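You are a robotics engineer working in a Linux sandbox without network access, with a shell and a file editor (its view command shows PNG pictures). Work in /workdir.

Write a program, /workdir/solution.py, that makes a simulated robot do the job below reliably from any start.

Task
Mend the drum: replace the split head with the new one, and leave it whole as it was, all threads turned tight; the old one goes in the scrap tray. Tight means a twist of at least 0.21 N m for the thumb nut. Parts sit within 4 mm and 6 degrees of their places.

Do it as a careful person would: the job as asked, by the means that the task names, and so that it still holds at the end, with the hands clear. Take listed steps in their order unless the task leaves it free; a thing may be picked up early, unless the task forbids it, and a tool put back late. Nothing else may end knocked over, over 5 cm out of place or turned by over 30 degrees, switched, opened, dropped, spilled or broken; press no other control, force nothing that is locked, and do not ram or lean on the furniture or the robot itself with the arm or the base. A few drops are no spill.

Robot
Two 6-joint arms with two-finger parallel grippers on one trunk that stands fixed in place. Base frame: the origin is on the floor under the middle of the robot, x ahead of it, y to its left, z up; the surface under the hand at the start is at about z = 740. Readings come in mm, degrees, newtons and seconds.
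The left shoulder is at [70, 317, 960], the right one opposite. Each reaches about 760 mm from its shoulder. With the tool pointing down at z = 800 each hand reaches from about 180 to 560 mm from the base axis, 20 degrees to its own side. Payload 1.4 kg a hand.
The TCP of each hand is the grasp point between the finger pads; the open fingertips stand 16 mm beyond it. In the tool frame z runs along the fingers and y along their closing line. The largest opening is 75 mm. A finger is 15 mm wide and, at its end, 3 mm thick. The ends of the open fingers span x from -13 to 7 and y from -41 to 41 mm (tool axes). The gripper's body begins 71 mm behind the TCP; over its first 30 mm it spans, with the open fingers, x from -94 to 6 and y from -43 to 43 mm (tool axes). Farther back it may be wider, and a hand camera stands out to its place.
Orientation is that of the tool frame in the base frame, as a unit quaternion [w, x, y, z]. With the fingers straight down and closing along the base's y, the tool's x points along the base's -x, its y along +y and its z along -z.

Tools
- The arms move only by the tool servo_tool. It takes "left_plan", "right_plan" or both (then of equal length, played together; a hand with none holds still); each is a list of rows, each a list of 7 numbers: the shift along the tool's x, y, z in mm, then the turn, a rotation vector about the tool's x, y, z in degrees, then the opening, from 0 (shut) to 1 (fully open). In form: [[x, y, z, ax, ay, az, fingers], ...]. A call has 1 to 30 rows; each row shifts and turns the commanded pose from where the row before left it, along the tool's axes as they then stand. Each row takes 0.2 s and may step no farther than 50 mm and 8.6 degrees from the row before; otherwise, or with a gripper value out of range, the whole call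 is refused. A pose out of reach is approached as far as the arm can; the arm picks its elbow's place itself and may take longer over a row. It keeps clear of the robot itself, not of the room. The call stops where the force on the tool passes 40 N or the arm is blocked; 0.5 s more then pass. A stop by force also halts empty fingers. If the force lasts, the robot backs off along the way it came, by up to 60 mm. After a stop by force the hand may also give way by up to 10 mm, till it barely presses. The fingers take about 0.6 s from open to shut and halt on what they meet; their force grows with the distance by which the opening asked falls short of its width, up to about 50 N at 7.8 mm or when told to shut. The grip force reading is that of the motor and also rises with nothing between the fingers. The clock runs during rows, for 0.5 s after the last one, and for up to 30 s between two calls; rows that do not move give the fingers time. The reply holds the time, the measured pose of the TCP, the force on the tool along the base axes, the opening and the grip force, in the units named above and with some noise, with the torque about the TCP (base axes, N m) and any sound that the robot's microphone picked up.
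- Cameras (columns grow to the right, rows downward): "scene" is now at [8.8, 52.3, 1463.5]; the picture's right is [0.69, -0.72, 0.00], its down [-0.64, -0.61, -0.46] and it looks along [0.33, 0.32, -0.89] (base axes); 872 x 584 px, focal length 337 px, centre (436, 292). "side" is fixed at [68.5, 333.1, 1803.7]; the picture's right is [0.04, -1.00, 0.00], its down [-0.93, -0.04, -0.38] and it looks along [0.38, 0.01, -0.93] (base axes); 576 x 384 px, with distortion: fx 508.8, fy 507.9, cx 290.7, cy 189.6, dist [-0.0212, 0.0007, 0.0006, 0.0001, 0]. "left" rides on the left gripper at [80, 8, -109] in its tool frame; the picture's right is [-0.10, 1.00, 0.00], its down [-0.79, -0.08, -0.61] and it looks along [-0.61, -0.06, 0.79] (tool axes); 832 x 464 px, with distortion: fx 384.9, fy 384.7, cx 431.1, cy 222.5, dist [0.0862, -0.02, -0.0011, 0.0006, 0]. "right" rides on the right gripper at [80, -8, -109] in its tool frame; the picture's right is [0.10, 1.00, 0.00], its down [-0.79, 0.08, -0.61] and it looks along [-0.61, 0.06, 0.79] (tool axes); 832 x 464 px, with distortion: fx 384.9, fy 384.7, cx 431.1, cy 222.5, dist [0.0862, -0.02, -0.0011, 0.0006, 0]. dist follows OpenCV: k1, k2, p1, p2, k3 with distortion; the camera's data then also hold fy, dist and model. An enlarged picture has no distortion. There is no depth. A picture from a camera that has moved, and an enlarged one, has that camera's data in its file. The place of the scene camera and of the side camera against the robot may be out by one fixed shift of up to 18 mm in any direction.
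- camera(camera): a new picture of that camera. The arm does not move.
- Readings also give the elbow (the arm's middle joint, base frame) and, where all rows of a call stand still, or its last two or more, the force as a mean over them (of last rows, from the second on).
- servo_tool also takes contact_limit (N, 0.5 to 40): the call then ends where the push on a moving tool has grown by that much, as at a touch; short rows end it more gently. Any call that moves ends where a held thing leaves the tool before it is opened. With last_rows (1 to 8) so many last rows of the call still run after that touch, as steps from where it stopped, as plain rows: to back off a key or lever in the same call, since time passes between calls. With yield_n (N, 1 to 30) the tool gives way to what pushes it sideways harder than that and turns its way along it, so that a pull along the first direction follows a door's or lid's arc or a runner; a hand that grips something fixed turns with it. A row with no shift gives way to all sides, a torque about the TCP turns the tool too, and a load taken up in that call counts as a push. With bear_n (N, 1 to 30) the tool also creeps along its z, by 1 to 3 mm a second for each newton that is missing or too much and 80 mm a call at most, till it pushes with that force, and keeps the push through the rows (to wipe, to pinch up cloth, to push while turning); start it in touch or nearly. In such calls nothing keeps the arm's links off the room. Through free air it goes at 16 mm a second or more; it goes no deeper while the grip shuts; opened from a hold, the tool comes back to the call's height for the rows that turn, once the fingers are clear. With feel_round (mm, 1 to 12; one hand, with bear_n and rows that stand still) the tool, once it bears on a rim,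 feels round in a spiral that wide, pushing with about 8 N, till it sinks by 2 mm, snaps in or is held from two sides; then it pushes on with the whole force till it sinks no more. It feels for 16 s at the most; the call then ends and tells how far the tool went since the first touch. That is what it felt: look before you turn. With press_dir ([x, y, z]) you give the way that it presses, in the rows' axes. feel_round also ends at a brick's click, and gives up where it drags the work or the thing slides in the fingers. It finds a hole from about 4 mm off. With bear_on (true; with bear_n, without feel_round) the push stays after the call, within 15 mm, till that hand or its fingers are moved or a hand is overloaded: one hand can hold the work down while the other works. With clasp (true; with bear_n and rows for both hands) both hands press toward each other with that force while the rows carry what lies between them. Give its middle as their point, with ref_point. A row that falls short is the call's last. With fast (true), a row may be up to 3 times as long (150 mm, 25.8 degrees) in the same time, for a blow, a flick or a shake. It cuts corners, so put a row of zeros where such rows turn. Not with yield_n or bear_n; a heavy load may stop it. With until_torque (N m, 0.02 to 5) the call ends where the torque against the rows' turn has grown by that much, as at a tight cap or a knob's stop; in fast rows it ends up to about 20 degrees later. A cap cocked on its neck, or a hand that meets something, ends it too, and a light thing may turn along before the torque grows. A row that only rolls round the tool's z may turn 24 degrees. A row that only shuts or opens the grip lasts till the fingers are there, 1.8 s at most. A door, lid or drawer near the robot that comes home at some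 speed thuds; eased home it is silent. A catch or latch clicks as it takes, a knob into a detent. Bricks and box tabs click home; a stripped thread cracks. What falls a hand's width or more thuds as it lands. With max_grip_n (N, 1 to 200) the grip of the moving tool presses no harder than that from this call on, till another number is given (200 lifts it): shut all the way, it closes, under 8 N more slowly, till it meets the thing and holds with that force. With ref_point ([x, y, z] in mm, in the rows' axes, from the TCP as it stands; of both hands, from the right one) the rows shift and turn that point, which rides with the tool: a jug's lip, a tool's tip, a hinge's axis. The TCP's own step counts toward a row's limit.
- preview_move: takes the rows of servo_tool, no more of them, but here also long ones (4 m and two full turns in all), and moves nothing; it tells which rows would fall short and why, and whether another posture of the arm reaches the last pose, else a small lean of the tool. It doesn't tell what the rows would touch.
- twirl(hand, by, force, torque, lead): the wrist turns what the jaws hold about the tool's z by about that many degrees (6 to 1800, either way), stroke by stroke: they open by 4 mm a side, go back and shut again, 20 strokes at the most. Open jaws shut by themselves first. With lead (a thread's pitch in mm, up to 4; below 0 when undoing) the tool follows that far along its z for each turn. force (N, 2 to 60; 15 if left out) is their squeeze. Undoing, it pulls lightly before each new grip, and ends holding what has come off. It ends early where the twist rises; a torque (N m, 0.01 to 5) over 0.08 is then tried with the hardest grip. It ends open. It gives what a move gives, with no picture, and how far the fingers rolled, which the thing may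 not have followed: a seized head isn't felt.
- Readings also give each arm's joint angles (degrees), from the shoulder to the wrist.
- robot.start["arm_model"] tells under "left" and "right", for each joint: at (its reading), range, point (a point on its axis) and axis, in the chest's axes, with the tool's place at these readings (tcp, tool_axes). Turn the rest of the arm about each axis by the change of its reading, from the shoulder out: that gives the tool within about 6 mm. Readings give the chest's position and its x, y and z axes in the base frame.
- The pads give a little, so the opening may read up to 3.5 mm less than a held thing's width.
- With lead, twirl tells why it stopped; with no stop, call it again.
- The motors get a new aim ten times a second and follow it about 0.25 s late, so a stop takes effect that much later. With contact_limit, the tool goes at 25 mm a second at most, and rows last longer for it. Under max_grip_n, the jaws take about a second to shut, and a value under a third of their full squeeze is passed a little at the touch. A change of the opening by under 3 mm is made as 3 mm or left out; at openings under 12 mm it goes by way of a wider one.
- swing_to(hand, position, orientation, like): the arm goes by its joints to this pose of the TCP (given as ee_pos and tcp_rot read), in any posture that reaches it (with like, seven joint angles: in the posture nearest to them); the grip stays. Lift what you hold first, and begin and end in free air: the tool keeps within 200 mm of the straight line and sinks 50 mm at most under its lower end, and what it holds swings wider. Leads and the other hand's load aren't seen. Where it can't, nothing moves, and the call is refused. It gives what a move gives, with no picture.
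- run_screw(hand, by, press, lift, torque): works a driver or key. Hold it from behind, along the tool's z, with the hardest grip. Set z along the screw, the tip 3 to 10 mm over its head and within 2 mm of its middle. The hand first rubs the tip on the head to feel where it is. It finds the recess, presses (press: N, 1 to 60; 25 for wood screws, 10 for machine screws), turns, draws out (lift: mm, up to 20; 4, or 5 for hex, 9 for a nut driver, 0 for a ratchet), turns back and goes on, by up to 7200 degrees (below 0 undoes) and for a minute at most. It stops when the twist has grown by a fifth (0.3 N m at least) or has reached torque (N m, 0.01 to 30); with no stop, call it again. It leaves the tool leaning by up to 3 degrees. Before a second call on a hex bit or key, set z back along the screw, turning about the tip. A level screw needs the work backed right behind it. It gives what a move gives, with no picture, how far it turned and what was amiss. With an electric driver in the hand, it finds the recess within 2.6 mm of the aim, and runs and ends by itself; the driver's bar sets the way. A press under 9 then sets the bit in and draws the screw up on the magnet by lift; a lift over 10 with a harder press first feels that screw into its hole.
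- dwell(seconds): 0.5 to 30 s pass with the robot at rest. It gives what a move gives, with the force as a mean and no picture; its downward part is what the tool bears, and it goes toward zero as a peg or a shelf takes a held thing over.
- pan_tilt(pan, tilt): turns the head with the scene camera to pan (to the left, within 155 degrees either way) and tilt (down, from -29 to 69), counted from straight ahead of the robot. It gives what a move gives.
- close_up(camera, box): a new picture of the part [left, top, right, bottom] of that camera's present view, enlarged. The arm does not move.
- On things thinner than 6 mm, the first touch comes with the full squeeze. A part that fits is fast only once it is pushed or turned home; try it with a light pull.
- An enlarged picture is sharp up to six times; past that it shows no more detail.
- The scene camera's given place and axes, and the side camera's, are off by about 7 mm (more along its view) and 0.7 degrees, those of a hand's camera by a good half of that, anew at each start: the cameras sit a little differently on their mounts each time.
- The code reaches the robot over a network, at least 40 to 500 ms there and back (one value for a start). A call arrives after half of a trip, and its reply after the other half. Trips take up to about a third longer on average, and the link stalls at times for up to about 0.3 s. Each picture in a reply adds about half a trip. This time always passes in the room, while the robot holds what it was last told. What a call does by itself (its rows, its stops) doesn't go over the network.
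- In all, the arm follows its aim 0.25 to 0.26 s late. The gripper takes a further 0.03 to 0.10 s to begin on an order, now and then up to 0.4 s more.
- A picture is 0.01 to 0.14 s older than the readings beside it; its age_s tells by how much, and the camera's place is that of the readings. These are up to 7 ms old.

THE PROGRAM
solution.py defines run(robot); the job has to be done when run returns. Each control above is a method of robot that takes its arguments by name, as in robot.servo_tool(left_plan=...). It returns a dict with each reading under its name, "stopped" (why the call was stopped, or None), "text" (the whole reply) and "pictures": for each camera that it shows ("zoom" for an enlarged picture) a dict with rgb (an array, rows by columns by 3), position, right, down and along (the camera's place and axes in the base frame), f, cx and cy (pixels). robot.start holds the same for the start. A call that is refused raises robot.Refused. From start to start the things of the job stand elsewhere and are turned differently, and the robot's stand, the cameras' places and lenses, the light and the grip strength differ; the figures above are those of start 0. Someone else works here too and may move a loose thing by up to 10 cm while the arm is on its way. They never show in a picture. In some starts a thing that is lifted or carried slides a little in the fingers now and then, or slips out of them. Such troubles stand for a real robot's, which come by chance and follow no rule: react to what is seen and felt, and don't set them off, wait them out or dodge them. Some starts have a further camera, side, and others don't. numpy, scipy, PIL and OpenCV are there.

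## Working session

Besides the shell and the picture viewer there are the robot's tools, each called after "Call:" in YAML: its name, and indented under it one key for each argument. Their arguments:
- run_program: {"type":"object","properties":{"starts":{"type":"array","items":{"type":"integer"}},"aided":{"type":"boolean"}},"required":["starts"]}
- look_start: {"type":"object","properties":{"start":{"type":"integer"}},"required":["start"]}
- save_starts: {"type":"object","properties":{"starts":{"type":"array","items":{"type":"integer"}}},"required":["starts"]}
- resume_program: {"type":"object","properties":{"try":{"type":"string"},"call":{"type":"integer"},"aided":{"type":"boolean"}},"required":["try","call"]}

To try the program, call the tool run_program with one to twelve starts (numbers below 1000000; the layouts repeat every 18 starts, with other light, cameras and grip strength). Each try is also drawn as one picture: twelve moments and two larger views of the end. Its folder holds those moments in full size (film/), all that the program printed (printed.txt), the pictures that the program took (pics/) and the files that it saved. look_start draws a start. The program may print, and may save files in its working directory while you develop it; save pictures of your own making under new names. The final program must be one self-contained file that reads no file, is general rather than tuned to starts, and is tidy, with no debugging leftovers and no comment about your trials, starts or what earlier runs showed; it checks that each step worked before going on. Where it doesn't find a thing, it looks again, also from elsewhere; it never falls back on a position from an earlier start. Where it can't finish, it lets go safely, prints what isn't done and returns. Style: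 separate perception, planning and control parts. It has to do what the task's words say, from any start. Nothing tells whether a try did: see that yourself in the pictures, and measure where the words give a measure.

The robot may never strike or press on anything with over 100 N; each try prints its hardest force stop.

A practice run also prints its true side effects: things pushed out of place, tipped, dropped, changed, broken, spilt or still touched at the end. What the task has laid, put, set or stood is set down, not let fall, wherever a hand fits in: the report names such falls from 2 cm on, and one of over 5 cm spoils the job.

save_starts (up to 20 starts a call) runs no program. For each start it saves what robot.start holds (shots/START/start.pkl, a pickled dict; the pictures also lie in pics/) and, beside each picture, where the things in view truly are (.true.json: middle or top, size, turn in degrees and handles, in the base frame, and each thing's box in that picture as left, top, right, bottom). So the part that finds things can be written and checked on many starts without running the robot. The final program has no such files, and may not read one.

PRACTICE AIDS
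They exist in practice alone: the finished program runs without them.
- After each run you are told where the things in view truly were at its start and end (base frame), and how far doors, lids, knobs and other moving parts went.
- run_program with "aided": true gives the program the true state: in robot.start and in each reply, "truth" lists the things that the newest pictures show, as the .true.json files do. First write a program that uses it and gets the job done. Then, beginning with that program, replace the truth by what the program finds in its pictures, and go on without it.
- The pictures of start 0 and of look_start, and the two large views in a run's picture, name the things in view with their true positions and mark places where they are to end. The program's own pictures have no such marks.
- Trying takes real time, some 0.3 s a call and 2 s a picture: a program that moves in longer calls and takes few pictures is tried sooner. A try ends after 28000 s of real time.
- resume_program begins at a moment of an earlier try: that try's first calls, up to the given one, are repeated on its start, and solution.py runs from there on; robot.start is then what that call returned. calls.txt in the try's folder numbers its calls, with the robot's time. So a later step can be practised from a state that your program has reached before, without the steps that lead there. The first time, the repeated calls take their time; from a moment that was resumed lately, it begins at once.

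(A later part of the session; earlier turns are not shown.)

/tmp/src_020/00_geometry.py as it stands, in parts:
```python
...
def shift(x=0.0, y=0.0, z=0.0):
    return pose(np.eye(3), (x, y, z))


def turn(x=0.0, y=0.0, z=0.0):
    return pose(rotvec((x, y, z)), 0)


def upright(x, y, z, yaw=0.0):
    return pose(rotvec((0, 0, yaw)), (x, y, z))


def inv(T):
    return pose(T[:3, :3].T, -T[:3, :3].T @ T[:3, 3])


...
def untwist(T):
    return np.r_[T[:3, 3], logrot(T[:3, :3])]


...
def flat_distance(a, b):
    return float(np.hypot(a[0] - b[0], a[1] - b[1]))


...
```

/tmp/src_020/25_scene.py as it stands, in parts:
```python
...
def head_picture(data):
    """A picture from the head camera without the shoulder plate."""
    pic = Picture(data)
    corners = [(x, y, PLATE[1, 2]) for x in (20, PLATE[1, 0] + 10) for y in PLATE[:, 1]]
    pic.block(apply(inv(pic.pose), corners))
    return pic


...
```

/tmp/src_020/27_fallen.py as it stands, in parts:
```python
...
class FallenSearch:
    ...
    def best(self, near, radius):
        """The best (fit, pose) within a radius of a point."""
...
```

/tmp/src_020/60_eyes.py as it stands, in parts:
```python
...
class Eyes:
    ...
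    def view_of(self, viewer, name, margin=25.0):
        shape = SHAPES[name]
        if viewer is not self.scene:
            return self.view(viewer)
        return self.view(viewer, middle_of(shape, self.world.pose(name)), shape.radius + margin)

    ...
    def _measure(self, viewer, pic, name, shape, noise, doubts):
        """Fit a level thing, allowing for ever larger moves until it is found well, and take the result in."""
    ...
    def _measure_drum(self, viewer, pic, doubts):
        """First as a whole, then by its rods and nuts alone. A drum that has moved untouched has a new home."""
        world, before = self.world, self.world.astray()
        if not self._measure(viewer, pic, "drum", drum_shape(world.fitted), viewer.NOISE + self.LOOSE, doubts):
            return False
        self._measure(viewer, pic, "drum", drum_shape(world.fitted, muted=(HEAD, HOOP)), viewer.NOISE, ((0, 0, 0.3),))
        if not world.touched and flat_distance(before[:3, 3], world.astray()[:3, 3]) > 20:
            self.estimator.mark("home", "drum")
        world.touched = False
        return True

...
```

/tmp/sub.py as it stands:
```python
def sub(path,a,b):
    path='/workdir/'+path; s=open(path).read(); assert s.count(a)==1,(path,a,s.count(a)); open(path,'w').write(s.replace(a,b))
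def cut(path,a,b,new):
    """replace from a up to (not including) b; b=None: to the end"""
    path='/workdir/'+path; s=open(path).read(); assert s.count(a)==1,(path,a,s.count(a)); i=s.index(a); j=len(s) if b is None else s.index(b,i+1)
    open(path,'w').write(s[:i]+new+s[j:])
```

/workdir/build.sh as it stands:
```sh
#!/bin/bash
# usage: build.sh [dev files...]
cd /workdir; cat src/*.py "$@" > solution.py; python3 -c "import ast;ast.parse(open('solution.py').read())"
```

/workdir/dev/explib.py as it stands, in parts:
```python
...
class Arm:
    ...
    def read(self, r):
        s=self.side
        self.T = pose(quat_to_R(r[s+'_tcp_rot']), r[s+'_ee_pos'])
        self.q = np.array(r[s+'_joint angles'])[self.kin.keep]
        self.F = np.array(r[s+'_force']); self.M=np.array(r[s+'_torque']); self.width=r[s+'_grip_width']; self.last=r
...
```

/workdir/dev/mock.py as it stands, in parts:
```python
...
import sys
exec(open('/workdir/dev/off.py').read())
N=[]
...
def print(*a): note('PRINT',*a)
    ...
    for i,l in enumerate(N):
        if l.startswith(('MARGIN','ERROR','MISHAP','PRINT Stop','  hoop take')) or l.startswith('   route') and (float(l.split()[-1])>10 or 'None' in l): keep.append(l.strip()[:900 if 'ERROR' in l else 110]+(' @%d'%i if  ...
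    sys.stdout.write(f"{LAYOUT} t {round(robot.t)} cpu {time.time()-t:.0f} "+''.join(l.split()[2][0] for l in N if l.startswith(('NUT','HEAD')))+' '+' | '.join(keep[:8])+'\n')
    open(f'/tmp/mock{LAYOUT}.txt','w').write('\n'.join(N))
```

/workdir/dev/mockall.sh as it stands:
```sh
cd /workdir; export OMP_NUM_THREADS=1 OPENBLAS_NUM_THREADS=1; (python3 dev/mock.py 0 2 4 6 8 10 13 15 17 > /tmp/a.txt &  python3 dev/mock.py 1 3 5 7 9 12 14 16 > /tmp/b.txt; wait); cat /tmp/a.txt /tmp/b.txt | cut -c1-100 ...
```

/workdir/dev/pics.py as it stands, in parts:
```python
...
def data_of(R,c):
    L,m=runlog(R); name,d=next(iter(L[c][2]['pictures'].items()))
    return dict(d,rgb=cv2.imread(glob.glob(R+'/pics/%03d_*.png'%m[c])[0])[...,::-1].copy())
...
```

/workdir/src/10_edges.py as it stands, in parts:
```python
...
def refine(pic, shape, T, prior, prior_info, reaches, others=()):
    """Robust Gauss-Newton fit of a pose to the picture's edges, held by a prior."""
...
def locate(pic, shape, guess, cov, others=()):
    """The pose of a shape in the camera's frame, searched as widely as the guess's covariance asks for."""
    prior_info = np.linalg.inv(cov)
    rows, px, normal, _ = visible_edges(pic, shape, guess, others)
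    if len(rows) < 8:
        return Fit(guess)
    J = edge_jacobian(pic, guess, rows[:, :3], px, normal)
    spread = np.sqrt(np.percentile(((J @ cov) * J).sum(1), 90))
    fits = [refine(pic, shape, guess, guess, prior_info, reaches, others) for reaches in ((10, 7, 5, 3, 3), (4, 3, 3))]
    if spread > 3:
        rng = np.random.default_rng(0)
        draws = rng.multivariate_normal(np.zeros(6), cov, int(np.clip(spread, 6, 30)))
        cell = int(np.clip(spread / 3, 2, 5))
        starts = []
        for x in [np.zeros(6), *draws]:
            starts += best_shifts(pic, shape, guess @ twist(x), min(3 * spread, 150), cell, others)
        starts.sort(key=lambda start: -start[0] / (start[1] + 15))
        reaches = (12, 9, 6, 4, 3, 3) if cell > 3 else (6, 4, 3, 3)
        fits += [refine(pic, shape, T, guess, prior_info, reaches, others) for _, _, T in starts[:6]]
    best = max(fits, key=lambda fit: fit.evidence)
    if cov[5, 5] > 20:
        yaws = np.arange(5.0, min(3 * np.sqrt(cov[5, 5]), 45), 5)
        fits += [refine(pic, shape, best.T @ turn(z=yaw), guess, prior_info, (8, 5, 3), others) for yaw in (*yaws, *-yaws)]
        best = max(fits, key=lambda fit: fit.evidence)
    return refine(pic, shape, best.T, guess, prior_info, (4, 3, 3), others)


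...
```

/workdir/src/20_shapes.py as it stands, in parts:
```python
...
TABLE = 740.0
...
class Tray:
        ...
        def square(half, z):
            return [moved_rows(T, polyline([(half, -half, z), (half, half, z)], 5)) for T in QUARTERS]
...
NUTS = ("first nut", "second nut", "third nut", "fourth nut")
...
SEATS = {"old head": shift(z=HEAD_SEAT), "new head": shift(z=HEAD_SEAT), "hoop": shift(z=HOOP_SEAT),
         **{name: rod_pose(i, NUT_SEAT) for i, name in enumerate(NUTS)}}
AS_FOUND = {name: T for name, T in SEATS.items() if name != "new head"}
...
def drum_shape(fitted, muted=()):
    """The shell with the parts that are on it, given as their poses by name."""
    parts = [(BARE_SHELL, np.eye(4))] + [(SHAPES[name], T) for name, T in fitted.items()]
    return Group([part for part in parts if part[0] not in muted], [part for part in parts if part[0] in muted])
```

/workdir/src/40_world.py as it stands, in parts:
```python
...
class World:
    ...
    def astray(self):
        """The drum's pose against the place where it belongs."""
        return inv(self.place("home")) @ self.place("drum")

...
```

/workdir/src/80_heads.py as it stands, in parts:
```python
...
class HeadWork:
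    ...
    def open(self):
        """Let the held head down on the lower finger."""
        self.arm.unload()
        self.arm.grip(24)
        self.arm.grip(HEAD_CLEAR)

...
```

```bash
cd /workdir && python3 - <<'EOF'
exec(open('/tmp/sub.py').read())
sub('dev/mock.py',"exec(open('/workdir/dev/off.py').read())","exec(open('/workdir/dev/off.py').read().replace('open(f).read() for','open(f).read().replace(\"-11.5 <\",\"-13 <\") for'))")
sub('dev/mock.py',"' | '.join(keep[:8])","' | '.join(list(dict.fromkeys(keep))[:6])")
sub('dev/mock.py',",'PRINT Stop','  hoop take')",",'PRINT Stop')")
EOF
cat > /tmp/yaw.py <<'EOF'
exec(open('/workdir/dev/pics.py').read())
R='/workdir/runs/020_start5'
pic=head_picture(data_of(R,677)); fitted={k:v for k,v in AS_FOUND.items() if k not in NUTS}; fitted[NUTS[1]]=SEATS[NUTS[1]]
shape=drum_shape(fitted)
for s in ([40,40,1,.3,.3,15],[40,40,3,1,1,15],[40,40,2,.5,.5,15]):
  for y0 in (7.8,-2,-30):
    t=time.time(); guess=inv(pic.pose)@upright(359.8,-67.4,TABLE,y0)
    f=locate(pic,shape,guess,np.diag(np.square(s))); print(untwist(inv(inv(pic.pose)@upright(280.8,-162.1,TABLE,-16))@f.T),round(f.support,2),round(f.surprise),round(time.time()-t,1))
EOF
python3 /tmp/yaw.py
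```

```text
[ 3.6 -8.4  0.2  0.   0.1 90.1] 0.35 30 1.2
[ 3.8 -8.3 -0.1 -0.2  0.2 -0.1] 0.42 12 1.0
[ 5.  -3.3 -0.6 -0.1  0.1 -1.9] 0.19 11 1.1
[ 3.8 -8.6 -2.9  0.4  2.5  8.9] 0.36 19 1.0
[ 3.6 -8.7 -2.6 -0.1  2.6 -0.2] 0.37 19 1.0
[ 5.3 -3.4 -4.2  0.   0.5 -2.2] 0.19 13 1.1
[ 4.5 -8.3 -2.2  0.6  1.   9.3] 0.33 18 1.0
[ 4.3 -8.6 -2.2 -0.3  1.3  3.1] 0.35 20 1.0
[-4.4  1.2  0.4  0.2 -0.3 -4.5] 0.15 10 1.1
```

```bash
cd /workdir && python3 - <<'EOF'
exec(open('/tmp/sub.py').read())
cut('src/10_edges.py','''    if cov[5, 5] > 20:''','''        best = max(fits, key=lambda fit: fit.evidence)
    return refine(''','''    if cov[5, 5] > 20:
        moved, most = guess @ shift(*(inv(guess) @ best.T)[:2, 3]), min(np.sqrt(cov[5, 5]) // 2, 8)
        fits += [refine(pic, shape, moved @ turn(z=5 * k), guess, prior_info, (10, 7, 5, 3), others)
                 for k in np.arange(-most, most + 1)]
''')
sub('src/60_eyes.py','''        if not self._measure(viewer, pic, "drum", drum_shape(world.fitted), viewer.NOISE + self.LOOSE, doubts):
            return False
''','''        if not self._measure(viewer, pic, "drum", drum_shape(world.fitted), viewer.NOISE + self.LOOSE, doubts):
            return False
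        if flat_distance(before[:3, 3], world.astray()[:3, 3]) > 20:
            pic = self.view_of(viewer, "drum")
            self._measure(viewer, pic, "drum", drum_shape(world.fitted), viewer.NOISE + self.LOOSE, ((10, 15, 0.3),))
''')
EOF
python3 /tmp/yaw.py; bash dev/mockall.sh | cut -c1-400
```

```text
[ 3.8 -8.3 -0.1 -0.2  0.2 -0.1] 0.42 14 1.2
[ 3.8 -8.3 -0.1 -0.2  0.2 -0.1] 0.42 12 1.1
[ 5.5 -3.1  0.1 -0.1  0.  -3.3] 0.18 10 1.2
[ 3.6 -8.3  0.1 -0.2  0.3 -0.1] 0.42 13 1.1
[ 3.6 -8.3  0.1 -0.2  0.3 -0.1] 0.42 12 1.0
[  1.  -10.7   2.5  -3.6   2.4  18.6] 0.29 35 1.1
[ 3.7 -8.4 -0.  -0.2  0.3 -0.1] 0.42 14 1.1
[ 3.7 -8.4 -0.  -0.2  0.3 -0.1] 0.42 12 1.1
[ -6.2   0.6   0.2  -0.3   0.1 -18.3] 0.16 10 1.2
0 t 1428 cpu 16 llllrlllllllll 
2 t 1731 cpu 22 lllrrrlllrrlll 
4 t 1526 cpu 32 llrrllllrrrllr 
6 t 1552 cpu 43 rrllrlrrlllrrl 
8 t 1559 cpu 30 lllrlllllrrlll 
10 t 1549 cpu 40 lllrllrllllllr 
13 t 1559 cpu 30 lllrlllllrrlll 
15 t 1553 cpu 31 lllrlllllrrlll 
17 t 1455 cpu 33 rrrlrllrrrrrrl 
1 t 1564 cpu 29 lllrlllllrrlll 
3 t 1569 cpu 33 lllrlllllrrlll 
5 t 1492 cpu 35 rrllllrrlllrrl 
7 t 1555 cpu 35 lllrlllllrrlll 
9 t 1578 cpu 27 lllrlllllrrlll 
12 t 1563 cpu 34 lllrlllllrrlll 
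14 t 1585 cpu 31 lllrrllllrrlll 
16 t 1564 cpu 26 lllrrllllrrlll 
```

```bash
cd /workdir && bash build.sh dev/lib4.py && python3 -c "
import ast,re,builtins
src=open('solution.py').read(); t=ast.parse(src)
defined=set(dir(builtins))
for n in ast.walk(t):
    if isinstance(n,(ast.FunctionDef,ast.ClassDef)): defined.add(n.name)
    elif isinstance(n,ast.Name) and isinstance(n.ctx,ast.Store): defined.add(n.id)
    elif isinstance(n,ast.arg): defined.add(n.arg)
    elif isinstance(n,ast.alias): defined.add((n.asname or n.name).split('.')[0])
    elif isinstance(n,ast.ExceptHandler) and n.name: defined.add(n.name)
print({n.id for n in ast.walk(t) if isinstance(n,ast.Name) and isinstance(n.ctx,ast.Load)}-defined)"
```

```text
set()
```

Call:
run_program:
  starts: [36,38,39,41,42,43,44,46,47,49,50,53]
  aided: true

```text
start 36: the program ran to its end; ended at 1043 s after 556 calls; force stops 0; side effects: none; picture: runs/023_start36/film.png
truly, at the start (base frame, mm): new head middle [545.0, 660.0, 779.0], turned -63.0 degrees; drum hoop middle [390.0, 350.0, 821.0], turned -90.0 degrees; thumb nut middle [460.0, 280.0, 831.0], turned -90.0 degrees; thumb nut middle [460.0, 420.0, 831.0], turned -90.0 degrees; thumb nut middle [320.0, 420.0, 831.0], turned -90.0 degrees; thumb nut middle [320.0, 280.0, 831.0], turned -90.0 degrees; split head middle [390.0, 350.0, 809.0], turned -90.0 degrees; scrap tray top [451.0, 56.0, 744.0], turned -92.0 degrees; scrap tray middle [451.0, 56.0, 755.0], turned -92.0 degrees; small drum shell middle [390.0, 350.0, 783.0], turned -90.0 degrees
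truly, at the end (base frame, mm): new head middle [384.0, 363.0, 818.0], turned -66.0 degrees; drum hoop middle [346.0, 570.0, 752.0], turned -137.0 degrees; thumb nut middle [500.0, 224.0, 758.0], turned 170.0 degrees; thumb nut middle [538.0, 385.0, 758.0], turned -58.0 degrees; thumb nut middle [536.0, 292.0, 758.0], turned -78.0 degrees; thumb nut middle [343.0, 222.0, 758.0], turned 137.0 degrees; split head middle [471.0, 83.0, 752.0], turned -136.0 degrees; scrap tray top [451.0, 57.0, 744.0], turned -92.0 degrees; small drum shell middle [391.0, 350.0, 783.0], turned -88.0 degrees
Trying again: the new head is not seen on its seat
Stopped because the new head lies where no finger gets under it. Not done: lay the new head on the shell, put the hoop back, put the thumb nuts back, tighten the thumb nuts, check the drum.

start 38: the program ran to its end; ended at 990 s after 546 calls; force stops 0; side effects: wd shell was pushed out of place; picture: runs/023_start38/film.png
truly, at the start (base frame, mm): new head middle [409.0, 398.0, 779.0], turned -10.0 degrees; drum hoop middle [488.0, 64.0, 821.0], turned -45.0 degrees; thumb nut middle [587.0, 64.0, 831.0], turned -45.0 degrees; thumb nut middle [488.0, 163.0, 831.0], turned -45.0 degrees; thumb nut middle [389.0, 64.0, 831.0], turned -45.0 degrees; thumb nut middle [488.0, -35.0, 831.0], turned -45.0 degrees; split head middle [488.0, 64.0, 809.0], turned -45.0 degrees; scrap tray top [739.0, -88.0, 744.0], turned -42.0 degrees; small drum shell middle [488.0, 64.0, 783.0], turned -45.0 degrees; head rest middle [409.0, 398.0, 762.0], turned -10.0 degrees
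truly, at the end (base frame, mm): new head middle [409.0, 398.0, 779.0], turned -10.0 degrees; drum hoop middle [401.0, 44.0, 821.0], turned 13.0 degrees; thumb nut middle [646.0, 146.0, 758.0], turned -72.0 degrees; thumb nut middle [560.0, 205.0, 758.0], turned 1.0 degrees; thumb nut middle [548.0, 300.0, 758.0], turned -131.0 degrees; thumb nut middle [484.0, -7.0, 837.0], turned -128.0 degrees; split head middle [401.0, 45.0, 809.0], turned 11.0 degrees; scrap tray top [739.0, -88.0, 744.0], turned -42.0 degrees; harmonica middle [-202.0, -739.0, 860.0], turned 125.0 degrees
Trying again: the fourth nut is not between the fingers
Stopped because the fourth nut is not found any more. Not done: take the thumb nuts off, take the hoop off, put the split head in the scrap tray, lay the new head on the shell, put the hoop back, put the thumb nuts back, tighten the thumb nuts, check the drum.

start 39: the program ran to its end; ended at 2249 s after 1237 calls; force stops 0; side effects: none; picture: runs/023_start39/film.png
truly, at the start (base frame, mm): new head middle [689.0, 92.0, 779.0], turned -117.0 degrees; drum hoop middle [417.0, 7.0, 821.0], turned -135.0 degrees; thumb nut middle [417.0, -92.0, 831.0], turned -135.0 degrees; thumb nut middle [516.0, 7.0, 831.0], turned -135.0 degrees; thumb nut middle [417.0, 106.0, 831.0], turned -135.0 degrees; thumb nut middle [318.0, 7.0, 831.0], turned -135.0 degrees; split head middle [417.0, 7.0, 809.0], turned -135.0 degrees; scrap tray top [243.0, -276.0, 744.0], turned -144.0 degrees; scrap tray middle [243.0, -276.0, 755.0], turned -144.0 degrees; small drum shell middle [417.0, 7.0, 783.0], turned -135.0 degrees; leaflet middle [737.0, -241.0, 873.0], turned -136.0 degrees
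truly, at the end (base frame, mm): new head middle [417.0, 1.0, 809.0], turned -159.0 degrees; drum hoop middle [416.0, 3.0, 821.0], turned -137.0 degrees; thumb nut middle [415.0, -98.0, 830.0], turned 66.0 degrees; thumb nut middle [517.0, -1.0, 830.0], turned 62.0 degrees; thumb nut middle [420.0, 100.0, 831.0], turned 8.0 degrees; thumb nut middle [319.0, 4.0, 830.0], turned 96.0 degrees; split head middle [236.0, -305.0, 752.0], turned -144.0 degrees; scrap tray top [243.0, -276.0, 744.0], turned -144.0 degrees; scrap tray middle [243.0, -276.0, 755.0], turned -144.0 degrees
Trying again: the hoop has moved
Trying again: the first nut is not seen where it was
Trying again: the first nut is not seen where it was
Trying again: the first nut is not seen where it was
Trying again: the first nut is not seen where it was
Trying again: the first nut is not seen where it was
Trying again: the first nut is not seen where it was
The drum is mended.

start 41: the program ran to its end; ended at 2110 s after 997 calls; force stops 0; side effects: none; picture: runs/023_start41/film.png
truly, at the start (base frame, mm): new head middle [682.0, 12.0, 779.0], turned -157.0 degrees; drum hoop middle [346.0, -64.0, 821.0], turned -135.0 degrees; thumb nut middle [346.0, -163.0, 831.0], turned -135.0 degrees; thumb nut middle [445.0, -64.0, 831.0], turned -135.0 degrees; thumb nut middle [346.0, 35.0, 831.0], turned -135.0 degrees; thumb nut middle [247.0, -64.0, 831.0], turned -135.0 degrees; split head middle [346.0, -64.0, 809.0], turned -135.0 degrees; scrap tray top [295.0, -348.0, 744.0], turned -123.0 degrees; scrap tray middle [295.0, -348.0, 755.0], turned -123.0 degrees; small drum shell middle [346.0, -64.0, 783.0], turned -135.0 degrees; leaflet middle [672.0, -327.0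, 873.0], turned -136.0 degrees
truly, at the end (base frame, mm): new head middle [346.0, -67.0, 809.0], turned 163.0 degrees; drum hoop middle [347.0, -66.0, 821.0], turned -133.0 degrees; thumb nut middle [350.0, -165.0, 830.0], turned 50.0 degrees; thumb nut middle [446.0, -63.0, 830.0], turned -13.0 degrees; thumb nut middle [344.0, 33.0, 830.0], turned -31.0 degrees; thumb nut middle [248.0, -69.0, 831.0], turned 146.0 degrees; split head middle [297.0, -376.0, 752.0], turned -123.0 degrees; scrap tray top [295.0, -348.0, 744.0], turned -123.0 degrees; scrap tray middle [295.0, -348.0, 755.0], turned -123.0 degrees
Trying again: stopped in row 11 (right hand): the held thing left the tool; the commanded pose is now the measured one
The drum is mended.

start 42: the program ran to its end; ended at 2266 s after 1024 calls; force stops 0; side effects: none; picture: runs/023_start42/film.png
truly, at the start (base frame, mm): new head middle [684.0, 114.0, 779.0], turned -110.0 degrees; drum hoop middle [417.0, -64.0, 821.0], turned -135.0 degrees; thumb nut middle [417.0, -163.0, 831.0], turned -135.0 degrees; thumb nut middle [516.0, -64.0, 831.0], turned -135.0 degrees; thumb nut middle [417.0, 35.0, 831.0], turned -135.0 degrees; thumb nut middle [318.0, -64.0, 831.0], turned -135.0 degrees; split head middle [417.0, -64.0, 809.0], turned -135.0 degrees; scrap tray top [245.0, -366.0, 744.0], turned -126.0 degrees; small drum shell middle [417.0, -64.0, 783.0], turned -135.0 degrees; scrap tray middle [245.0, -366.0, 755.0], turned -126.0 degrees
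truly, at the end (base frame, mm): new head middle [419.0, -66.0, 809.0], turned -160.0 degrees; drum hoop middle [420.0, -66.0, 821.0], turned -136.0 degrees; thumb nut middle [417.0, -165.0, 831.0], turned -176.0 degrees; thumb nut middle [518.0, -68.0, 830.0], turned 52.0 degrees; thumb nut middle [421.0, 33.0, 830.0], turned 41.0 degrees; thumb nut middle [320.0, -64.0, 830.0], turned 24.0 degrees; split head middle [253.0, -340.0, 752.0], turned -143.0 degrees; scrap tray top [245.0, -366.0, 744.0], turned -126.0 degrees; scrap tray middle [245.0, -366.0, 755.0], turned -126.0 degrees
The drum is mended.

start 43: the program ran to its end; ended at 2329 s after 1147 calls; force stops 0; side effects: none; picture: runs/023_start43/film.png
truly, at the start (base frame, mm): new head middle [754.0, 116.0, 779.0], turned -96.0 degrees; drum hoop middle [417.0, 7.0, 821.0], turned -135.0 degrees; thumb nut middle [417.0, -92.0, 831.0], turned -135.0 degrees; thumb nut middle [516.0, 7.0, 831.0], turned -135.0 degrees; thumb nut middle [417.0, 106.0, 831.0], turned -135.0 degrees; thumb nut middle [318.0, 7.0, 831.0], turned -135.0 degrees; split head middle [417.0, 7.0, 809.0], turned -135.0 degrees; scrap tray top [287.0, -236.0, 744.0], turned -141.0 degrees; scrap tray middle [287.0, -236.0, 755.0], turned -141.0 degrees; small drum shell middle [417.0, 7.0, 783.0], turned -135.0 degrees; leaflet middle [659.0, -284.0, 873.0], turned -136.0 degrees
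truly, at the end (base frame, mm): new head middle [417.0, 10.0, 809.0], turned -57.0 degrees; drum hoop middle [418.0, 9.0, 821.0], turned -135.0 degrees; thumb nut middle [417.0, -89.0, 830.0], turned 113.0 degrees; thumb nut middle [515.0, 11.0, 830.0], turned 110.0 degrees; thumb nut middle [416.0, 109.0, 831.0], turned 47.0 degrees; thumb nut middle [317.0, 10.0, 830.0], turned 28.0 degrees; split head middle [286.0, -214.0, 752.0], turned -105.0 degrees; scrap tray top [287.0, -235.0, 744.0], turned -141.0 degrees; scrap tray middle [287.0, -235.0, 755.0], turned -141.0 degrees
Trying again: a pose is beyond the right arm's reach
Trying again: the second nut is not between the fingers
The drum is mended.

start 44: the program ran to its end; ended at 1012 s after 547 calls; force stops 0; side effects: none; picture: runs/023_start44/film.png
truly, at the start (base frame, mm): new head middle [646.0, 100.0, 779.0], turned -155.0 degrees; drum hoop middle [417.0, 7.0, 821.0], turned -135.0 degrees; thumb nut middle [417.0, -92.0, 831.0], turned -135.0 degrees; thumb nut middle [516.0, 7.0, 831.0], turned -135.0 degrees; thumb nut middle [417.0, 106.0, 831.0], turned -135.0 degrees; thumb nut middle [318.0, 7.0, 831.0], turned -135.0 degrees; split head middle [417.0, 7.0, 809.0], turned -135.0 degrees; scrap tray top [273.0, -305.0, 744.0], turned -126.0 degrees; small drum shell middle [417.0, 7.0, 783.0], turned -135.0 degrees; scrap tray middle [273.0, -305.0, 755.0], turned -126.0 degrees
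truly, at the end (base frame, mm): new head middle [411.0, -3.0, 817.0], turned 143.0 degrees; drum hoop middle [654.0, 312.0, 752.0], turned -75.0 degrees; thumb nut middle [512.0, -131.0, 758.0], turned -122.0 degrees; thumb nut middle [500.0, 121.0, 758.0], turned -38.0 degrees; thumb nut middle [336.0, -117.0, 758.0], turned 87.0 degrees; thumb nut middle [277.0, -84.0, 758.0], turned 177.0 degrees; split head middle [269.0, -331.0, 752.0], turned -131.0 degrees; scrap tray top [273.0, -304.0, 744.0], turned -126.0 degrees; scrap tray middle [273.0, -304.0, 755.0], turned -126.0 degrees
Trying again: the new head is not seen on its seat
Stopped because the new head lies where no finger gets under it. Not done: lay the new head on the shell, put the hoop back, put the thumb nuts back, tighten the thumb nuts, check the drum.

start 46: the program ran to its end; ended at 1943 s after 1098 calls; force stops 0; side effects: none; picture: runs/023_start46/film.png
truly, at the start (base frame, mm): new head middle [698.0, 212.0, 779.0], turned -156.0 degrees; drum hoop middle [417.0, 7.0, 821.0], turned -135.0 degrees; thumb nut middle [417.0, -92.0, 831.0], turned -135.0 degrees; thumb nut middle [516.0, 7.0, 831.0], turned -135.0 degrees; thumb nut middle [417.0, 106.0, 831.0], turned -135.0 degrees; thumb nut middle [318.0, 7.0, 831.0], turned -135.0 degrees; split head middle [417.0, 7.0, 809.0], turned -135.0 degrees; scrap tray top [242.0, -243.0, 744.0], turned -150.0 degrees; small drum shell middle [417.0, 7.0, 783.0], turned -135.0 degrees; scrap tray middle [242.0, -243.0, 755.0], turned -150.0 degrees; leaflet middle [717.0, -242.0, 873.0], turned -140.0 degrees
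truly, at the end (base frame, mm): new head middle [422.0, 2.0, 809.0], turned -180.0 degrees; drum hoop middle [423.0, 4.0, 821.0], turned -140.0 degrees; thumb nut middle [412.0, -97.0, 831.0], turned 179.0 degrees; thumb nut middle [519.0, -7.0, 830.0], turned 53.0 degrees; thumb nut middle [430.0, 100.0, 830.0], turned 17.0 degrees; thumb nut middle [322.0, 11.0, 830.0], turned 180.0 degrees; split head middle [232.0, -271.0, 752.0], turned -178.0 degrees; scrap tray top [242.0, -243.0, 744.0], turned -149.0 degrees; scrap tray middle [242.0, -243.0, 755.0], turned -149.0 degrees
Trying again: the fingers did not get round what they should grip
The drum is mended.

start 47: the program ran to its end; ended at 2313 s after 1143 calls; force stops 0; side effects: none; picture: runs/023_start47/film.png
truly, at the start (base frame, mm): new head middle [694.0, 165.0, 779.0], turned -107.0 degrees; drum hoop middle [417.0, 7.0, 821.0], turned -135.0 degrees; thumb nut middle [417.0, -92.0, 831.0], turned -135.0 degrees; thumb nut middle [516.0, 7.0, 831.0], turned -135.0 degrees; thumb nut middle [417.0, 106.0, 831.0], turned -135.0 degrees; thumb nut middle [318.0, 7.0, 831.0], turned -135.0 degrees; split head middle [417.0, 7.0, 809.0], turned -135.0 degrees; scrap tray top [313.0, -302.0, 744.0], turned -128.0 degrees; small drum shell middle [417.0, 7.0, 783.0], turned -135.0 degrees; scrap tray middle [313.0, -302.0, 755.0], turned -128.0 degrees
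truly, at the end (base frame, mm): new head middle [448.0, 10.0, 809.0], turned -164.0 degrees; drum hoop middle [448.0, 11.0, 821.0], turned -147.0 degrees; thumb nut middle [425.0, -88.0, 830.0], turned 138.0 degrees; thumb nut middle [543.0, -12.0, 830.0], turned 43.0 degrees; thumb nut middle [467.0, 106.0, 830.0], turned 47.0 degrees; thumb nut middle [349.0, 30.0, 831.0], turned 129.0 degrees; split head middle [313.0, -334.0, 752.0], turned -161.0 degrees; scrap tray top [313.0, -302.0, 744.0], turned -128.0 degrees; scrap tray middle [313.0, -302.0, 755.0], turned -128.0 degrees
Trying again: a pose is beyond the left arm's reach
The drum is mended.

start 49: the program ran to its end; ended at 1971 s after 1068 calls; force stops 0; side effects: none; picture: runs/023_start49/film.png
truly, at the start (base frame, mm): new head middle [722.0, 194.0, 779.0], turned -140.0 degrees; drum hoop middle [417.0, 7.0, 821.0], turned -135.0 degrees; thumb nut middle [417.0, -92.0, 831.0], turned -135.0 degrees; thumb nut middle [516.0, 7.0, 831.0], turned -135.0 degrees; thumb nut middle [417.0, 106.0, 831.0], turned -135.0 degrees; thumb nut middle [318.0, 7.0, 831.0], turned -135.0 degrees; split head middle [417.0, 7.0, 809.0], turned -135.0 degrees; scrap tray top [225.0, -284.0, 744.0], turned -132.0 degrees; small drum shell middle [417.0, 7.0, 783.0], turned -135.0 degrees; scrap tray middle [225.0, -284.0, 755.0], turned -132.0 degrees; leaflet middle [708.0, -251.0, 873.0], turned -131.0 degrees
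truly, at the end (base frame, mm): new head middle [421.0, 20.0, 809.0], turned -167.0 degrees; drum hoop middle [420.0, 20.0, 821.0], turned -135.0 degrees; thumb nut middle [406.0, -78.0, 831.0], turned -139.0 degrees; thumb nut middle [520.0, 3.0, 831.0], turned 166.0 degrees; thumb nut middle [440.0, 118.0, 831.0], turned 26.0 degrees; thumb nut middle [325.0, 37.0, 831.0], turned -81.0 degrees; split head middle [228.0, -316.0, 752.0], turned -177.0 degrees; scrap tray top [225.0, -284.0, 744.0], turned -132.0 degrees; scrap tray middle [225.0, -284.0, 755.0], turned -132.0 degrees
Trying again: the fingers did not get round what they should grip
The drum is mended.

start 50: the program ran to its end; ended at 1292 s after 685 calls; force stops 0; side effects: wd shell was pushed out of place; picture: runs/023_start50/film.png
truly, at the start (base frame, mm): new head middle [648.0, 163.0, 779.0], turned -116.0 degrees; drum hoop middle [417.0, 7.0, 821.0], turned -135.0 degrees; thumb nut middle [417.0, -92.0, 831.0], turned -135.0 degrees; thumb nut middle [516.0, 7.0, 831.0], turned -135.0 degrees; thumb nut middle [417.0, 106.0, 831.0], turned -135.0 degrees; thumb nut middle [318.0, 7.0, 831.0], turned -135.0 degrees; split head middle [417.0, 7.0, 809.0], turned -135.0 degrees; scrap tray top [327.0, -246.0, 744.0], turned -127.0 degrees; small drum shell middle [417.0, 7.0, 783.0], turned -135.0 degrees; scrap tray middle [327.0, -246.0, 755.0], turned -127.0 degrees
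truly, at the end (base frame, mm): new head middle [683.0, 392.0, 774.0], turned -39.0 degrees; drum hoop middle [612.0, 90.0, 752.0], turned 155.0 degrees; thumb nut middle [484.0, -139.0, 758.0], turned -176.0 degrees; thumb nut middle [516.0, 165.0, 752.0], turned -159.0 degrees; thumb nut middle [518.0, 220.0, 758.0], turned 176.0 degrees; thumb nut middle [260.0, -42.0, 758.0], turned 177.0 degrees; split head middle [742.0, 222.0, 809.0], turned -55.0 degrees; scrap tray top [327.0, -246.0, 744.0], turned -127.0 degrees
Trying again: the hoop is not seen where it was
Trying again: the drum is not seen where it was
Trying again: the drum is not seen where it was
Trying again: the drum is not seen where it was
Trying again: the drum is not seen where it was
Trying again: the drum is not seen where it was
Trying again: the drum is not seen where it was
Trying again: the drum is not seen where it was
Stopped because the drum is not seen where it was. Not done: put the split head in the scrap tray, lay the new head on the shell, put the hoop back, put the thumb nuts back, tighten the thumb nuts, check the drum.

start 53: the program ran to its end; ended at 2205 s after 992 calls; force stops 0; side effects: none; picture: runs/023_start53/film.png
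truly, at the start (base frame, mm): new head middle [685.0, 50.0, 779.0], turned -103.0 degrees; drum hoop middle [382.0, -99.0, 821.0], turned -135.0 degrees; thumb nut middle [382.0, -198.0, 831.0], turned -135.0 degrees; thumb nut middle [481.0, -99.0, 831.0], turned -135.0 degrees; thumb nut middle [382.0, 0.0, 831.0], turned -135.0 degrees; thumb nut middle [283.0, -99.0, 831.0], turned -135.0 degrees; split head middle [382.0, -99.0, 809.0], turned -135.0 degrees; scrap tray top [230.0, -413.0, 744.0], turned -140.0 degrees; small drum shell middle [382.0, -99.0, 783.0], turned -135.0 degrees; scrap tray middle [230.0, -413.0, 755.0], turned -140.0 degrees; leaflet middle [689.0, -321.0, 873.0], turned -136.0 degrees
truly, at the end (base frame, mm): new head middle [384.0, -100.0, 809.0], turned -145.0 degrees; drum hoop middle [385.0, -101.0, 821.0], turned -132.0 degrees; thumb nut middle [389.0, -198.0, 830.0], turned 86.0 degrees; thumb nut middle [483.0, -95.0, 830.0], turned 28.0 degrees; thumb nut middle [379.0, -1.0, 830.0], turned -61.0 degrees; thumb nut middle [285.0, -104.0, 831.0], turned 106.0 degrees; split head middle [250.0, -395.0, 752.0], turned -153.0 degrees; scrap tray top [230.0, -413.0, 744.0], turned -140.0 degrees; scrap tray middle [230.0, -413.0, 755.0], turned -140.0 degrees
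The drum is mended.
```

```bash
cd /workdir; for s in 36 38 39 41 42 43 44 46 47 49 50 53; do echo "== $s"; grep "MISHAP\|END\|astray\|anchor\|let go" runs/023_start$s/notes.txt | cut -c1-170 | head -12; done
```

```text
== 36
MISHAP # 513 sits_well < fit_new_head | the new head is not seen on its seat
   anchor moved [ 0.06  0.14 -0.53  0.43 -0.1   0.02]
   anchor moved [-0.07  0.26 -0.76  0.55  0.04 -0.02]
END t 1043.1 real 1891 cpu 144 {'swing_to': (42, 79), 'servo_tool': (347, 1346), 'pan_tilt': (15, 29), 'camera': (108, 137), 'close_up': (44, 66)}
== 38
MISHAP # 492 stroke < lift_off < take_off < remove_nuts | the fourth nut is not between the fingers
END t 990.0 real 1903 cpu 143 {'swing_to': (33, 61), 'servo_tool': (360, 1416), 'pan_tilt': (13, 28), 'camera': (103, 125), 'close_up': (37, 52)}
== 39
   anchor moved [-0.14  0.18 -0.01  0.66  0.49  0.12]
MISHAP # 525 confirm < take < take_hoop < fit_hoop | the hoop has moved
MISHAP # 579 confirm < pick_up < fetch < fit_nuts | the first nut is not seen where it was
MISHAP # 603 confirm < pick_up < fetch < fit_nuts | the first nut is not seen where it was
   anchor moved [-0.11  0.06 -0.07 -0.6  -0.07 -0.09]
MISHAP # 628 confirm < pick_up < fetch < fit_nuts | the first nut is not seen where it was
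MISHAP # 653 confirm < pick_up < fetch < fit_nuts | the first nut is not seen where it was
MISHAP # 678 confirm < pick_up < fetch < fit_nuts | the first nut is not seen where it was
MISHAP # 703 confirm < pick_up < fetch < fit_nuts | the first nut is not seen where it was
   anchor moved [-0.11  0.09  0.25 -0.5  -0.11  0.02]
astray [-5.91 -0.43] -1.4718876044757945
END t 2249.3 real 4567 cpu 319 {'swing_to': (71, 142), 'servo_tool': (758, 3517), 'pan_tilt': (57, 91), 'camera': (210, 233), 'close_up': (141, 169)}
== 41
   anchor moved [-0.07  0.05 -0.13 -0.04  0.85  0.14]
   anchor moved [ 0.01  0.17 -0.51  0.48 -0.01  0.03]
   anchor moved [ 0.02  0.02  0.19 -1.17  0.07 -0.58]
MISHAP # 957 _send < play < stroke < tighten < tighten_nuts | stopped in row 11 (right hand): the held thing left the tool; the commanded pose is now the measured one
astray [ 0.19 -2.58] 1.7634384609722824
END t 2110.3 real 4223 cpu 251 {'swing_to': (59, 134), 'servo_tool': (652, 3296), 'pan_tilt': (10, 32), 'camera': (192, 264), 'close_up': (84, 167)}
== 42
   let go miss [2.74 2.99 7.2 ] 41.9 [-3.3 -1.8 -1.9]
   anchor moved [-0.08 -0.05  0.66 -0.55  0.03  0.03]
   anchor moved [-0.03  0.3  -0.55  0.2   0.1   0.08]
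   anchor moved [-0.02  0.28 -0.3   0.68 -0.18  0.51]
   anchor moved [ 0.04  0.13  0.02  0.88 -0.02  0.04]
   anchor moved [ 0.05  0.44 -1.14  0.75 -0.12  0.04]
astray [ 2.08 -2.07] -1.2376353001556204
END t 2265.5 real 4377 cpu 247 {'swing_to': (58, 138), 'servo_tool': (682, 3415), 'pan_tilt': (8, 24), 'camera': (198, 292), 'close_up': (78, 180)}
== 43
   anchor moved [ 0.02 -0.27  0.62 -0.38 -0.04 -0.  ]
   anchor moved [ 0.06  0.19 -0.22  0.63  0.09  0.04]
   anchor moved [ 0.08 -0.33  0.67 -0.66  0.69 -0.01]
MISHAP # 963 _send < play < glide < let_go < swing < tighten < tighten_nuts | a pose is beyond the right arm's reach
MISHAP # 1063 stroke < draw_up < tighten < tighten_nuts | the second nut is not between the fingers
astray [3.29 0.87] 0.49762761556296325
END t 2328.8 real 4738 cpu 284 {'swing_to': (62, 131), 'servo_tool': (758, 3720), 'pan_tilt': (12, 46), 'camera': (212, 280), 'close_up': (103, 193)}
== 44
MISHAP # 520 sits_well < fit_new_head | the new head is not seen on its seat
END t 1011.7 real 1880 cpu 135 {'swing_to': (37, 75), 'servo_tool': (352, 1387), 'pan_tilt': (15, 32), 'camera': (109, 133), 'close_up': (34, 43)}
== 46
MISHAP # 390 settle < regrip < take_off < remove_nuts | the fingers did not get round what they should grip
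   anchor moved [-0.08 -0.08 -0.15  0.58 -0.1   0.26]
   anchor moved [-0.14  0.11 -0.07  0.57 -0.04 -0.03]
astray [-5.11 -3.33] -5.297250926797507
END t 1943.0 real 3940 cpu 280 {'swing_to': (60, 133), 'servo_tool': (728, 3087), 'pan_tilt': (12, 23), 'camera': (210, 223), 'close_up': (88, 100)}
== 47
MISHAP # 107 play < glide < let_go < swing < regrip < take_off < remove_nuts | a pose is beyond the left arm's reach
   anchor moved [ 0.04 -0.17  0.63 -0.33  0.05 -0.1 ]
   anchor moved [ 0.04  0.12 -0.51  0.26 -0.   -0.  ]
   anchor moved [-0.01  0.31 -0.5   0.26 -0.02  0.05]
   anchor moved [ 0.09  0.11 -0.11  0.52 -0.04  0.36]
   anchor moved [ 0.01 -0.    0.2   0.6   0.29  0.  ]
astray [28.98  1.86] -12.035279427638539
END t 2312.7 real 4847 cpu 285 {'swing_to': (60, 141), 'servo_tool': (764, 3819), 'pan_tilt': (11, 32), 'camera': (207, 273), 'close_up': (101, 199)}
== 49
   anchor moved [ 0.04  0.07  0.09 -0.17  0.72 -0.02]
   anchor moved [-0.08  0.26 -0.56  0.41  0.03  0.01]
MISHAP # 759 settle < regrip < run_down < fit_nuts | the fingers did not get round what they should grip
   anchor moved [-0.05  0.3  -0.64  0.62 -0.12  0.08]
astray [12.98 -5.25] -9.871992120653069
END t 1970.6 real 3744 cpu 240 {'swing_to': (59, 110), 'servo_tool': (716, 2963), 'pan_tilt': (12, 26), 'camera': (206, 232), 'close_up': (75, 96)}
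== 50
MISHAP # 465 confirm < set_down < remove_hoop | the hoop is not seen where it was
   anchor moved [ 0.12 -0.47  1.39 -1.09 -0.07 -0.02]
MISHAP # 539 confirm < enter < take_from_shell < scrap_old_head | the drum is not seen where it was
MISHAP # 566 confirm < enter < take_from_shell < scrap_old_head | the drum is not seen where it was
MISHAP # 589 confirm < enter < take_from_shell < scrap_old_head | the drum is not seen where it was
MISHAP # 612 confirm < enter < take_from_shell < scrap_old_head | the drum is not seen where it was
MISHAP # 635 confirm < enter < take_from_shell < scrap_old_head | the drum is not seen where it was
MISHAP # 658 confirm < enter < take_from_shell < scrap_old_head | the drum is not seen where it was
MISHAP # 681 confirm < enter < take_from_shell < scrap_old_head | the drum is not seen where it was
END t 1291.9 real 2331 cpu 193 {'swing_to': (56, 109), 'servo_tool': (385, 1611), 'pan_tilt': (49, 87), 'camera': (115, 142), 'close_up': (80, 93)}
== 53
   anchor moved [-0.09  0.01 -0.05  0.61  0.01  0.39]
astray [ 1.9  -0.54] 2.905102220641444
END t 2205.1 real 4333 cpu 246 {'swing_to': (57, 139), 'servo_tool': (654, 3371), 'pan_tilt': (8, 24), 'camera': (189, 277), 'close_up': (84, 194)}
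```

```bash
cd /workdir && for s in 36 44; do echo "== $s"; sed -n '/CHECKPOINT 4/,$p' runs/023_start$s/notes.txt | grep -v "route\|core" | cut -c1-200 | head -32; done
```

```text
== 36
CHECKPOINT 4 442 lay the new head on the shell t 821.6 real 1535
HEAD rest left 90 72 22 60 14 t 745.6
   travel l miss [ 0.01  0.07  0.93 -0.16 -0.14  0.15] fr [0.13 0.59 0.48 0.51 0.36 0.23] sag [ 0.    0.03 -0.04  0.07 -0.    0.01]
 look new head l 0.4 # 445 sup 0.34 n 289 sur 2 d [0.  1.2 1.4 0.1] est [554.1 660.3] -0.0 true [545, 660, 779] -63 0
 look new head l 6 # 445 sup 0.34 n 289 sur 2 d [ 0.   1.2  1.5 -0. ] est [554.1 660.3] -0.0 true [545, 660, 779] -63 0
 look new head l 40 # 445 sup 0.34 n 289 sur 2 d [-0.   1.2  1.5 -0. ] est [554.1 660.3] -0.0 true [545, 660, 779] -63 0
   travel l miss [-0.01  0.21  0.01 -0.35  0.11  0.29] fr [0.13 0.63 0.48 0.57 0.38 0.28] sag [ 0.    0.05 -0.04  0.03  0.01  0.04]
 look new head l 0.4 # 448 sup 0.30 n 158 sur 3 d [-0.9 -0.6 -0.9  0.1] est [554.1 660.4] -0.0 true [545, 660, 779] -63 0
 look new head l 6 # 448 sup 0.30 n 156 sur 0 d [-2.5 -1.4  0.2  0. ] est [554.1 660.4] -0.0 true [545, 660, 779] -63 0
 look new head l 40 # 448 sup 0.30 n 156 sur 0 d [-2.6 -1.4  0.2  0. ] est [554.1 660.4] -0.0 true [545, 660, 779] -63 0
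 look new head l 0.4 # 450 sup 0.24 n 166 sur 7 d [-1.   1.6 -0.1  0.1] est [553.9 660.2] 0.0 true [545, 660, 779] -63 0
 look new head l 6 # 450 sup 0.34 n 163 sur 1 d [-2.9  2.4  0.5  0. ] est [553.9 660.2] 0.0 true [545, 660, 779] -63 0
   enter miss [-0.51  0.16 -1.34] [-5.7 -1.5  2.6]
 held new head # 455 sup 0.41 n 158 moved [-5.6 -9.8  7.2  2.2 -0.   1.6] tilt 25.4 w 16.0 est [548.4 657.5 814.6] true [541, 664, 827] -61 21
 look drum s 0.4 # 457 sup 0.69 n 228 sur 2 d [ 4.3 -0.4  0.3 -0.1] est [396.6 346.5] 46.4 true [390, 349, 783] -89 0
   travel l miss [ 0.21 -0.34  0.07 -0.2   0.95  0.59] fr [0.1  0.68 0.49 0.56 0.47 0.19] sag [ 0.02 -0.01 -0.03 -0.    0.07  0.1 ]
 held new head # 460 sup 0.49 n 155 moved [-0.1  0.2  0.2  0.  -0.  -0.2] tilt 17.1 w 15.6 est [403.5 355.  873.4] true [396, 361, 887] -74 13
 look drum l 0.4 # 461 sup 0.68 n 104 sur 5 d [-3.4  1.  -0.3 -1. ] est [399.7 349.2] 46.3 true [390, 349, 783] -89 0
 look drum s 0.4 # 462 sup 0.83 n 14 sur 0 d [-0.1 -0.6 -0.   0.2] est [398.5 348.7] 45.6 true [390, 349, 783] -89 0
 look drum s 6 # 462 sup 0.83 n 14 sur 0 d [-0.1 -0.3 -0.   0.4] est [398.5 348.7] 45.6 true [390, 349, 783] -89 0
 sight new head # 462 sup 0.00 n 0 moved [0. 0. 0. 0. 0. 0.] rel [  5.    5.5 126.6] yaw 14.7 tilt 17.0 true [396, 361, 887] -74 13 true [390, 349, 783] -89 0
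 held new head # 464 sup 0.49 n 157 moved [-0.1  0.   0.1  0.  -0.  -0.1] tilt 16.9 w 15.6 est [402.3 356.3 849.2] true [394, 361, 862] -74 13
 look drum l 0.4 # 465 sup 0.75 n 79 sur 0 d [-0.4  0.4  0.1  0.1] est [398.5 348.7] 45.6 true [390, 349, 783] -89 0
 look drum s 0.4 # 466 sup 0.77 n 45 sur 1 d [ 1.  -0.7  0.1  0.3] est [398.1 348.5] 45.7 true [390, 349, 783] -89 0
 sight new head # 466 sup 0.00 n 0 moved [0. 0. 0. 0. 0. 0.] rel [  2.6   5.7 101.5] yaw 14.7 tilt 16.9 true [394, 361, 862] -74 13 true [390, 349, 783] -89 0
   travel l miss [ 0.43  0.18  0.11  0.63 -0.34  0.25] fr [0.16 0.65 0.49 0.47 0.52 0.22] sag [ 0.06  0.01 -0.03  0.06  0.04  0.13]
 look drum s 0.4 # 478 sup 0.35 n 566 sur 1 d [0.3 0.  0.6 0.2] est [398.8 348.5] 45.8 true [390, 349, 783] -89 0
 look drum s 6 # 478 sup 0.35 n 566 sur 1 d [0.4 0.  0.6 0.2] est [398.8 348.5] 45.8 true [390, 349, 783] -89 0
 look drum s 40 # 478 sup 0.35 n 566 sur 1 d [0.3 0.  0.6 0.2] est [398.8 348.5] 45.8 true [390, 349, 783] -89 0
 fitted new head 478 sup 0.52 n 330 [ 6.11  1.45  7.44 -1.11  5.97 -0.  ]
HEAD drum right -90 99 10 99 10 t 821.6
   travel r miss [-0.1  -0.09  0.49 -0.74  0.12 -0.04] fr [0.22 0.75 0.41 0.51 0.37 0.35] sag [-0.02  0.   -0.06 -0.13  0.02 -0.05]
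== 44
CHECKPOINT 4 484 lay the new head on the shell t 898.6 real 1697
HEAD rest left -90 -33 22 -96 14 t 898.6
   travel l miss [-0.01  0.37  0.02 -0.07  0.37  0.09] fr [0.17 0.73 0.59 0.53 0.33 0.19] sag [ 0.03 -0.01 -0.13 -0.17 -0.03  0.06]
 look new head l 0.4 # 487 sup 0.34 n 287 sur 1 d [ 0.9  0.  -0.3 -0.1] est [639.8 104.7] -0.0 true [646, 100, 779] -155 0
 look new head l 6 # 487 sup 0.34 n 287 sur 0 d [ 1.1  0.  -0.5 -0. ] est [639.8 104.7] -0.0 true [646, 100, 779] -155 0
 look new head l 40 # 487 sup 0.34 n 287 sur 0 d [ 1.1  0.  -0.5 -0.1] est [639.8 104.7] -0.0 true [646, 100, 779] -155 0
   travel l miss [-0.02  0.15  0.24 -0.44 -0.15 -0.21] fr [0.17 0.76 0.59 0.59 0.35 0.23] sag [ 0.03  0.01 -0.13 -0.21 -0.04  0.04]
 look new head l 0.4 # 490 sup 0.24 n 160 sur 3 d [ 0.1  2.3 -0.5  0.2] est [640.6 104.8] -0.0 true [646, 100, 779] -155 0
 look new head l 6 # 490 sup 0.28 n 159 sur 1 d [-1.5  2.8  0.8  0. ] est [640.6 104.8] -0.0 true [646, 100, 779] -155 0
 look new head l 40 # 490 sup 0.28 n 159 sur 1 d [-1.6  2.8  0.8  0.1] est [640.6 104.8] -0.0 true [646, 100, 779] -155 0
 look new head l 0.4 # 492 sup 0.33 n 184 sur 1 d [-0.4 -0.4  0.2 -0. ] est [638.9 107.5] 0.0 true [646, 100, 779] -155 0
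 look new head l 6 # 492 sup 0.33 n 184 sur 0 d [-0.9 -0.5  0.4 -0. ] est [638.9 107.5] 0.0 true [646, 100, 779] -155 0
   enter miss [-1.25  0.98  0.12] [-2.7  1.6  2.7]
 held new head # 497 sup 0.49 n 157 moved [-1.5  8.   1.   2.3 -0.   0.6] tilt 20.7 w 15.7 est [633.2 113.6 825.7] true [647, 99, 828] -152 22
 look drum s 0.4 # 499 sup 0.77 n 228 sur 1 d [ 2.1 -0.7  0.   0.1] est [406.2  12. ] 4.5 true [414, 7, 783] -130 0
   travel l miss [ 0.04  0.   -0.76  2.02 -0.93  0.2 ] fr [0.16 0.86 0.41 0.57 0.44 0.25] sag [ 0.03 -0.03 -0.17 -0.19 -0.1   0.06]
 held new head # 502 sup 0.49 n 153 moved [-0.1  0.   0.2  0.2 -0.  -0.3] tilt 12.5 w 15.7 est [409.    4.5 866.2] true [413, -10, 870] 144 15
 look drum l 0.4 # 503 sup 0.72 n 108 sur 3 d [-2.2  0.5 -0.6 -0.3] est [408.1  11.5] 4.6 true [414, 7, 783] -130 0
 look drum s 0.4 # 504 sup 0.60 n 183 sur 1 d [ 0.2 -0.2  0.4  0.1] est [407.6  11.6] 4.5 true [414, 7, 783] -130 0
 sight new head # 504 sup 0.53 n 339 moved [ 9.5 -1.4  4.9 -0.1  2.1  0. ] rel [ -0.1 -15.2 121.6] yaw -99.9 tilt 14.5 true [413, -10, 870] 144 15 true [414, 7, 783] -130 0
 held new head # 506 sup 0.47 n 114 moved [ 1.5 -0.1  2.2 -1.7  0.   0.1] tilt 16.4 w 15.4 est [402.9   3.4 841.4] true [409, -2, 845] 143 15
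 look drum l 0.4 # 507 sup 0.68 n 78 sur 3 d [ 1.3  2.  -0.2  0.1] est [407.8  11.5] 4.5 true [414, 7, 783] -130 0
 look drum s 0.4 # 508 sup 0.72 n 192 sur 1 d [ 0.1 -0.3  0.1 -0.1] est [407.8  11.8] 4.6 true [414, 7, 783] -130 0
 sight new head # 508 sup 0.51 n 343 moved [-0.1  0.9  1.1  0.3 -1.4 -0. ] rel [-4.  -6.6 94.9] yaw -100.9 tilt 15.1 true [409, -2, 845] 143 15 true [414, 7, 783] -130 0
   travel l miss [ 0.06  0.8  -0.16  0.18  0.32 -0.16] fr [0.17 0.77 0.38 0.6  0.49 0.28] sag [ 0.04  0.03 -0.18 -0.17 -0.07  0.05]
 look drum s 0.4 # 520 sup 0.35 n 586 sur 1 d [ 0.2 -0.1 -0.1  0. ] est [407.8  11.6] 4.6 
 look drum s 6 # 520 sup 0.35 n 586 sur 0 d [ 0.2 -0.1 -0.1  0. ] est [407.8  11.6] 4.6 
 look drum s 40 # 520 sup 0.35 n 586 sur 0 d [ 0.2 -0.1 -0.1  0. ] est [407.8  11.6] 4.6 
 fitted new head 520 sup 0.57 n 360 [-3.86 -8.22  9.04  6.7  -2.05  0.  ]
MISHAP # 520 sits_well < fit_new_head | the new head is not seen on its seat
 look drum s 0.4 # 523 sup 0.70 n 228 sur 0 d [ 0.1 -0.  -0.1  0. ] est [407.9  11.6] 4.6 
 look tray s 0.4 # 525 sup 0.59 n 232 sur 0 d [ 0.   0.1 -0.   0.1] est [ 264.9 -300.8] 53.6 true [273, -304, 755] -126 0
```

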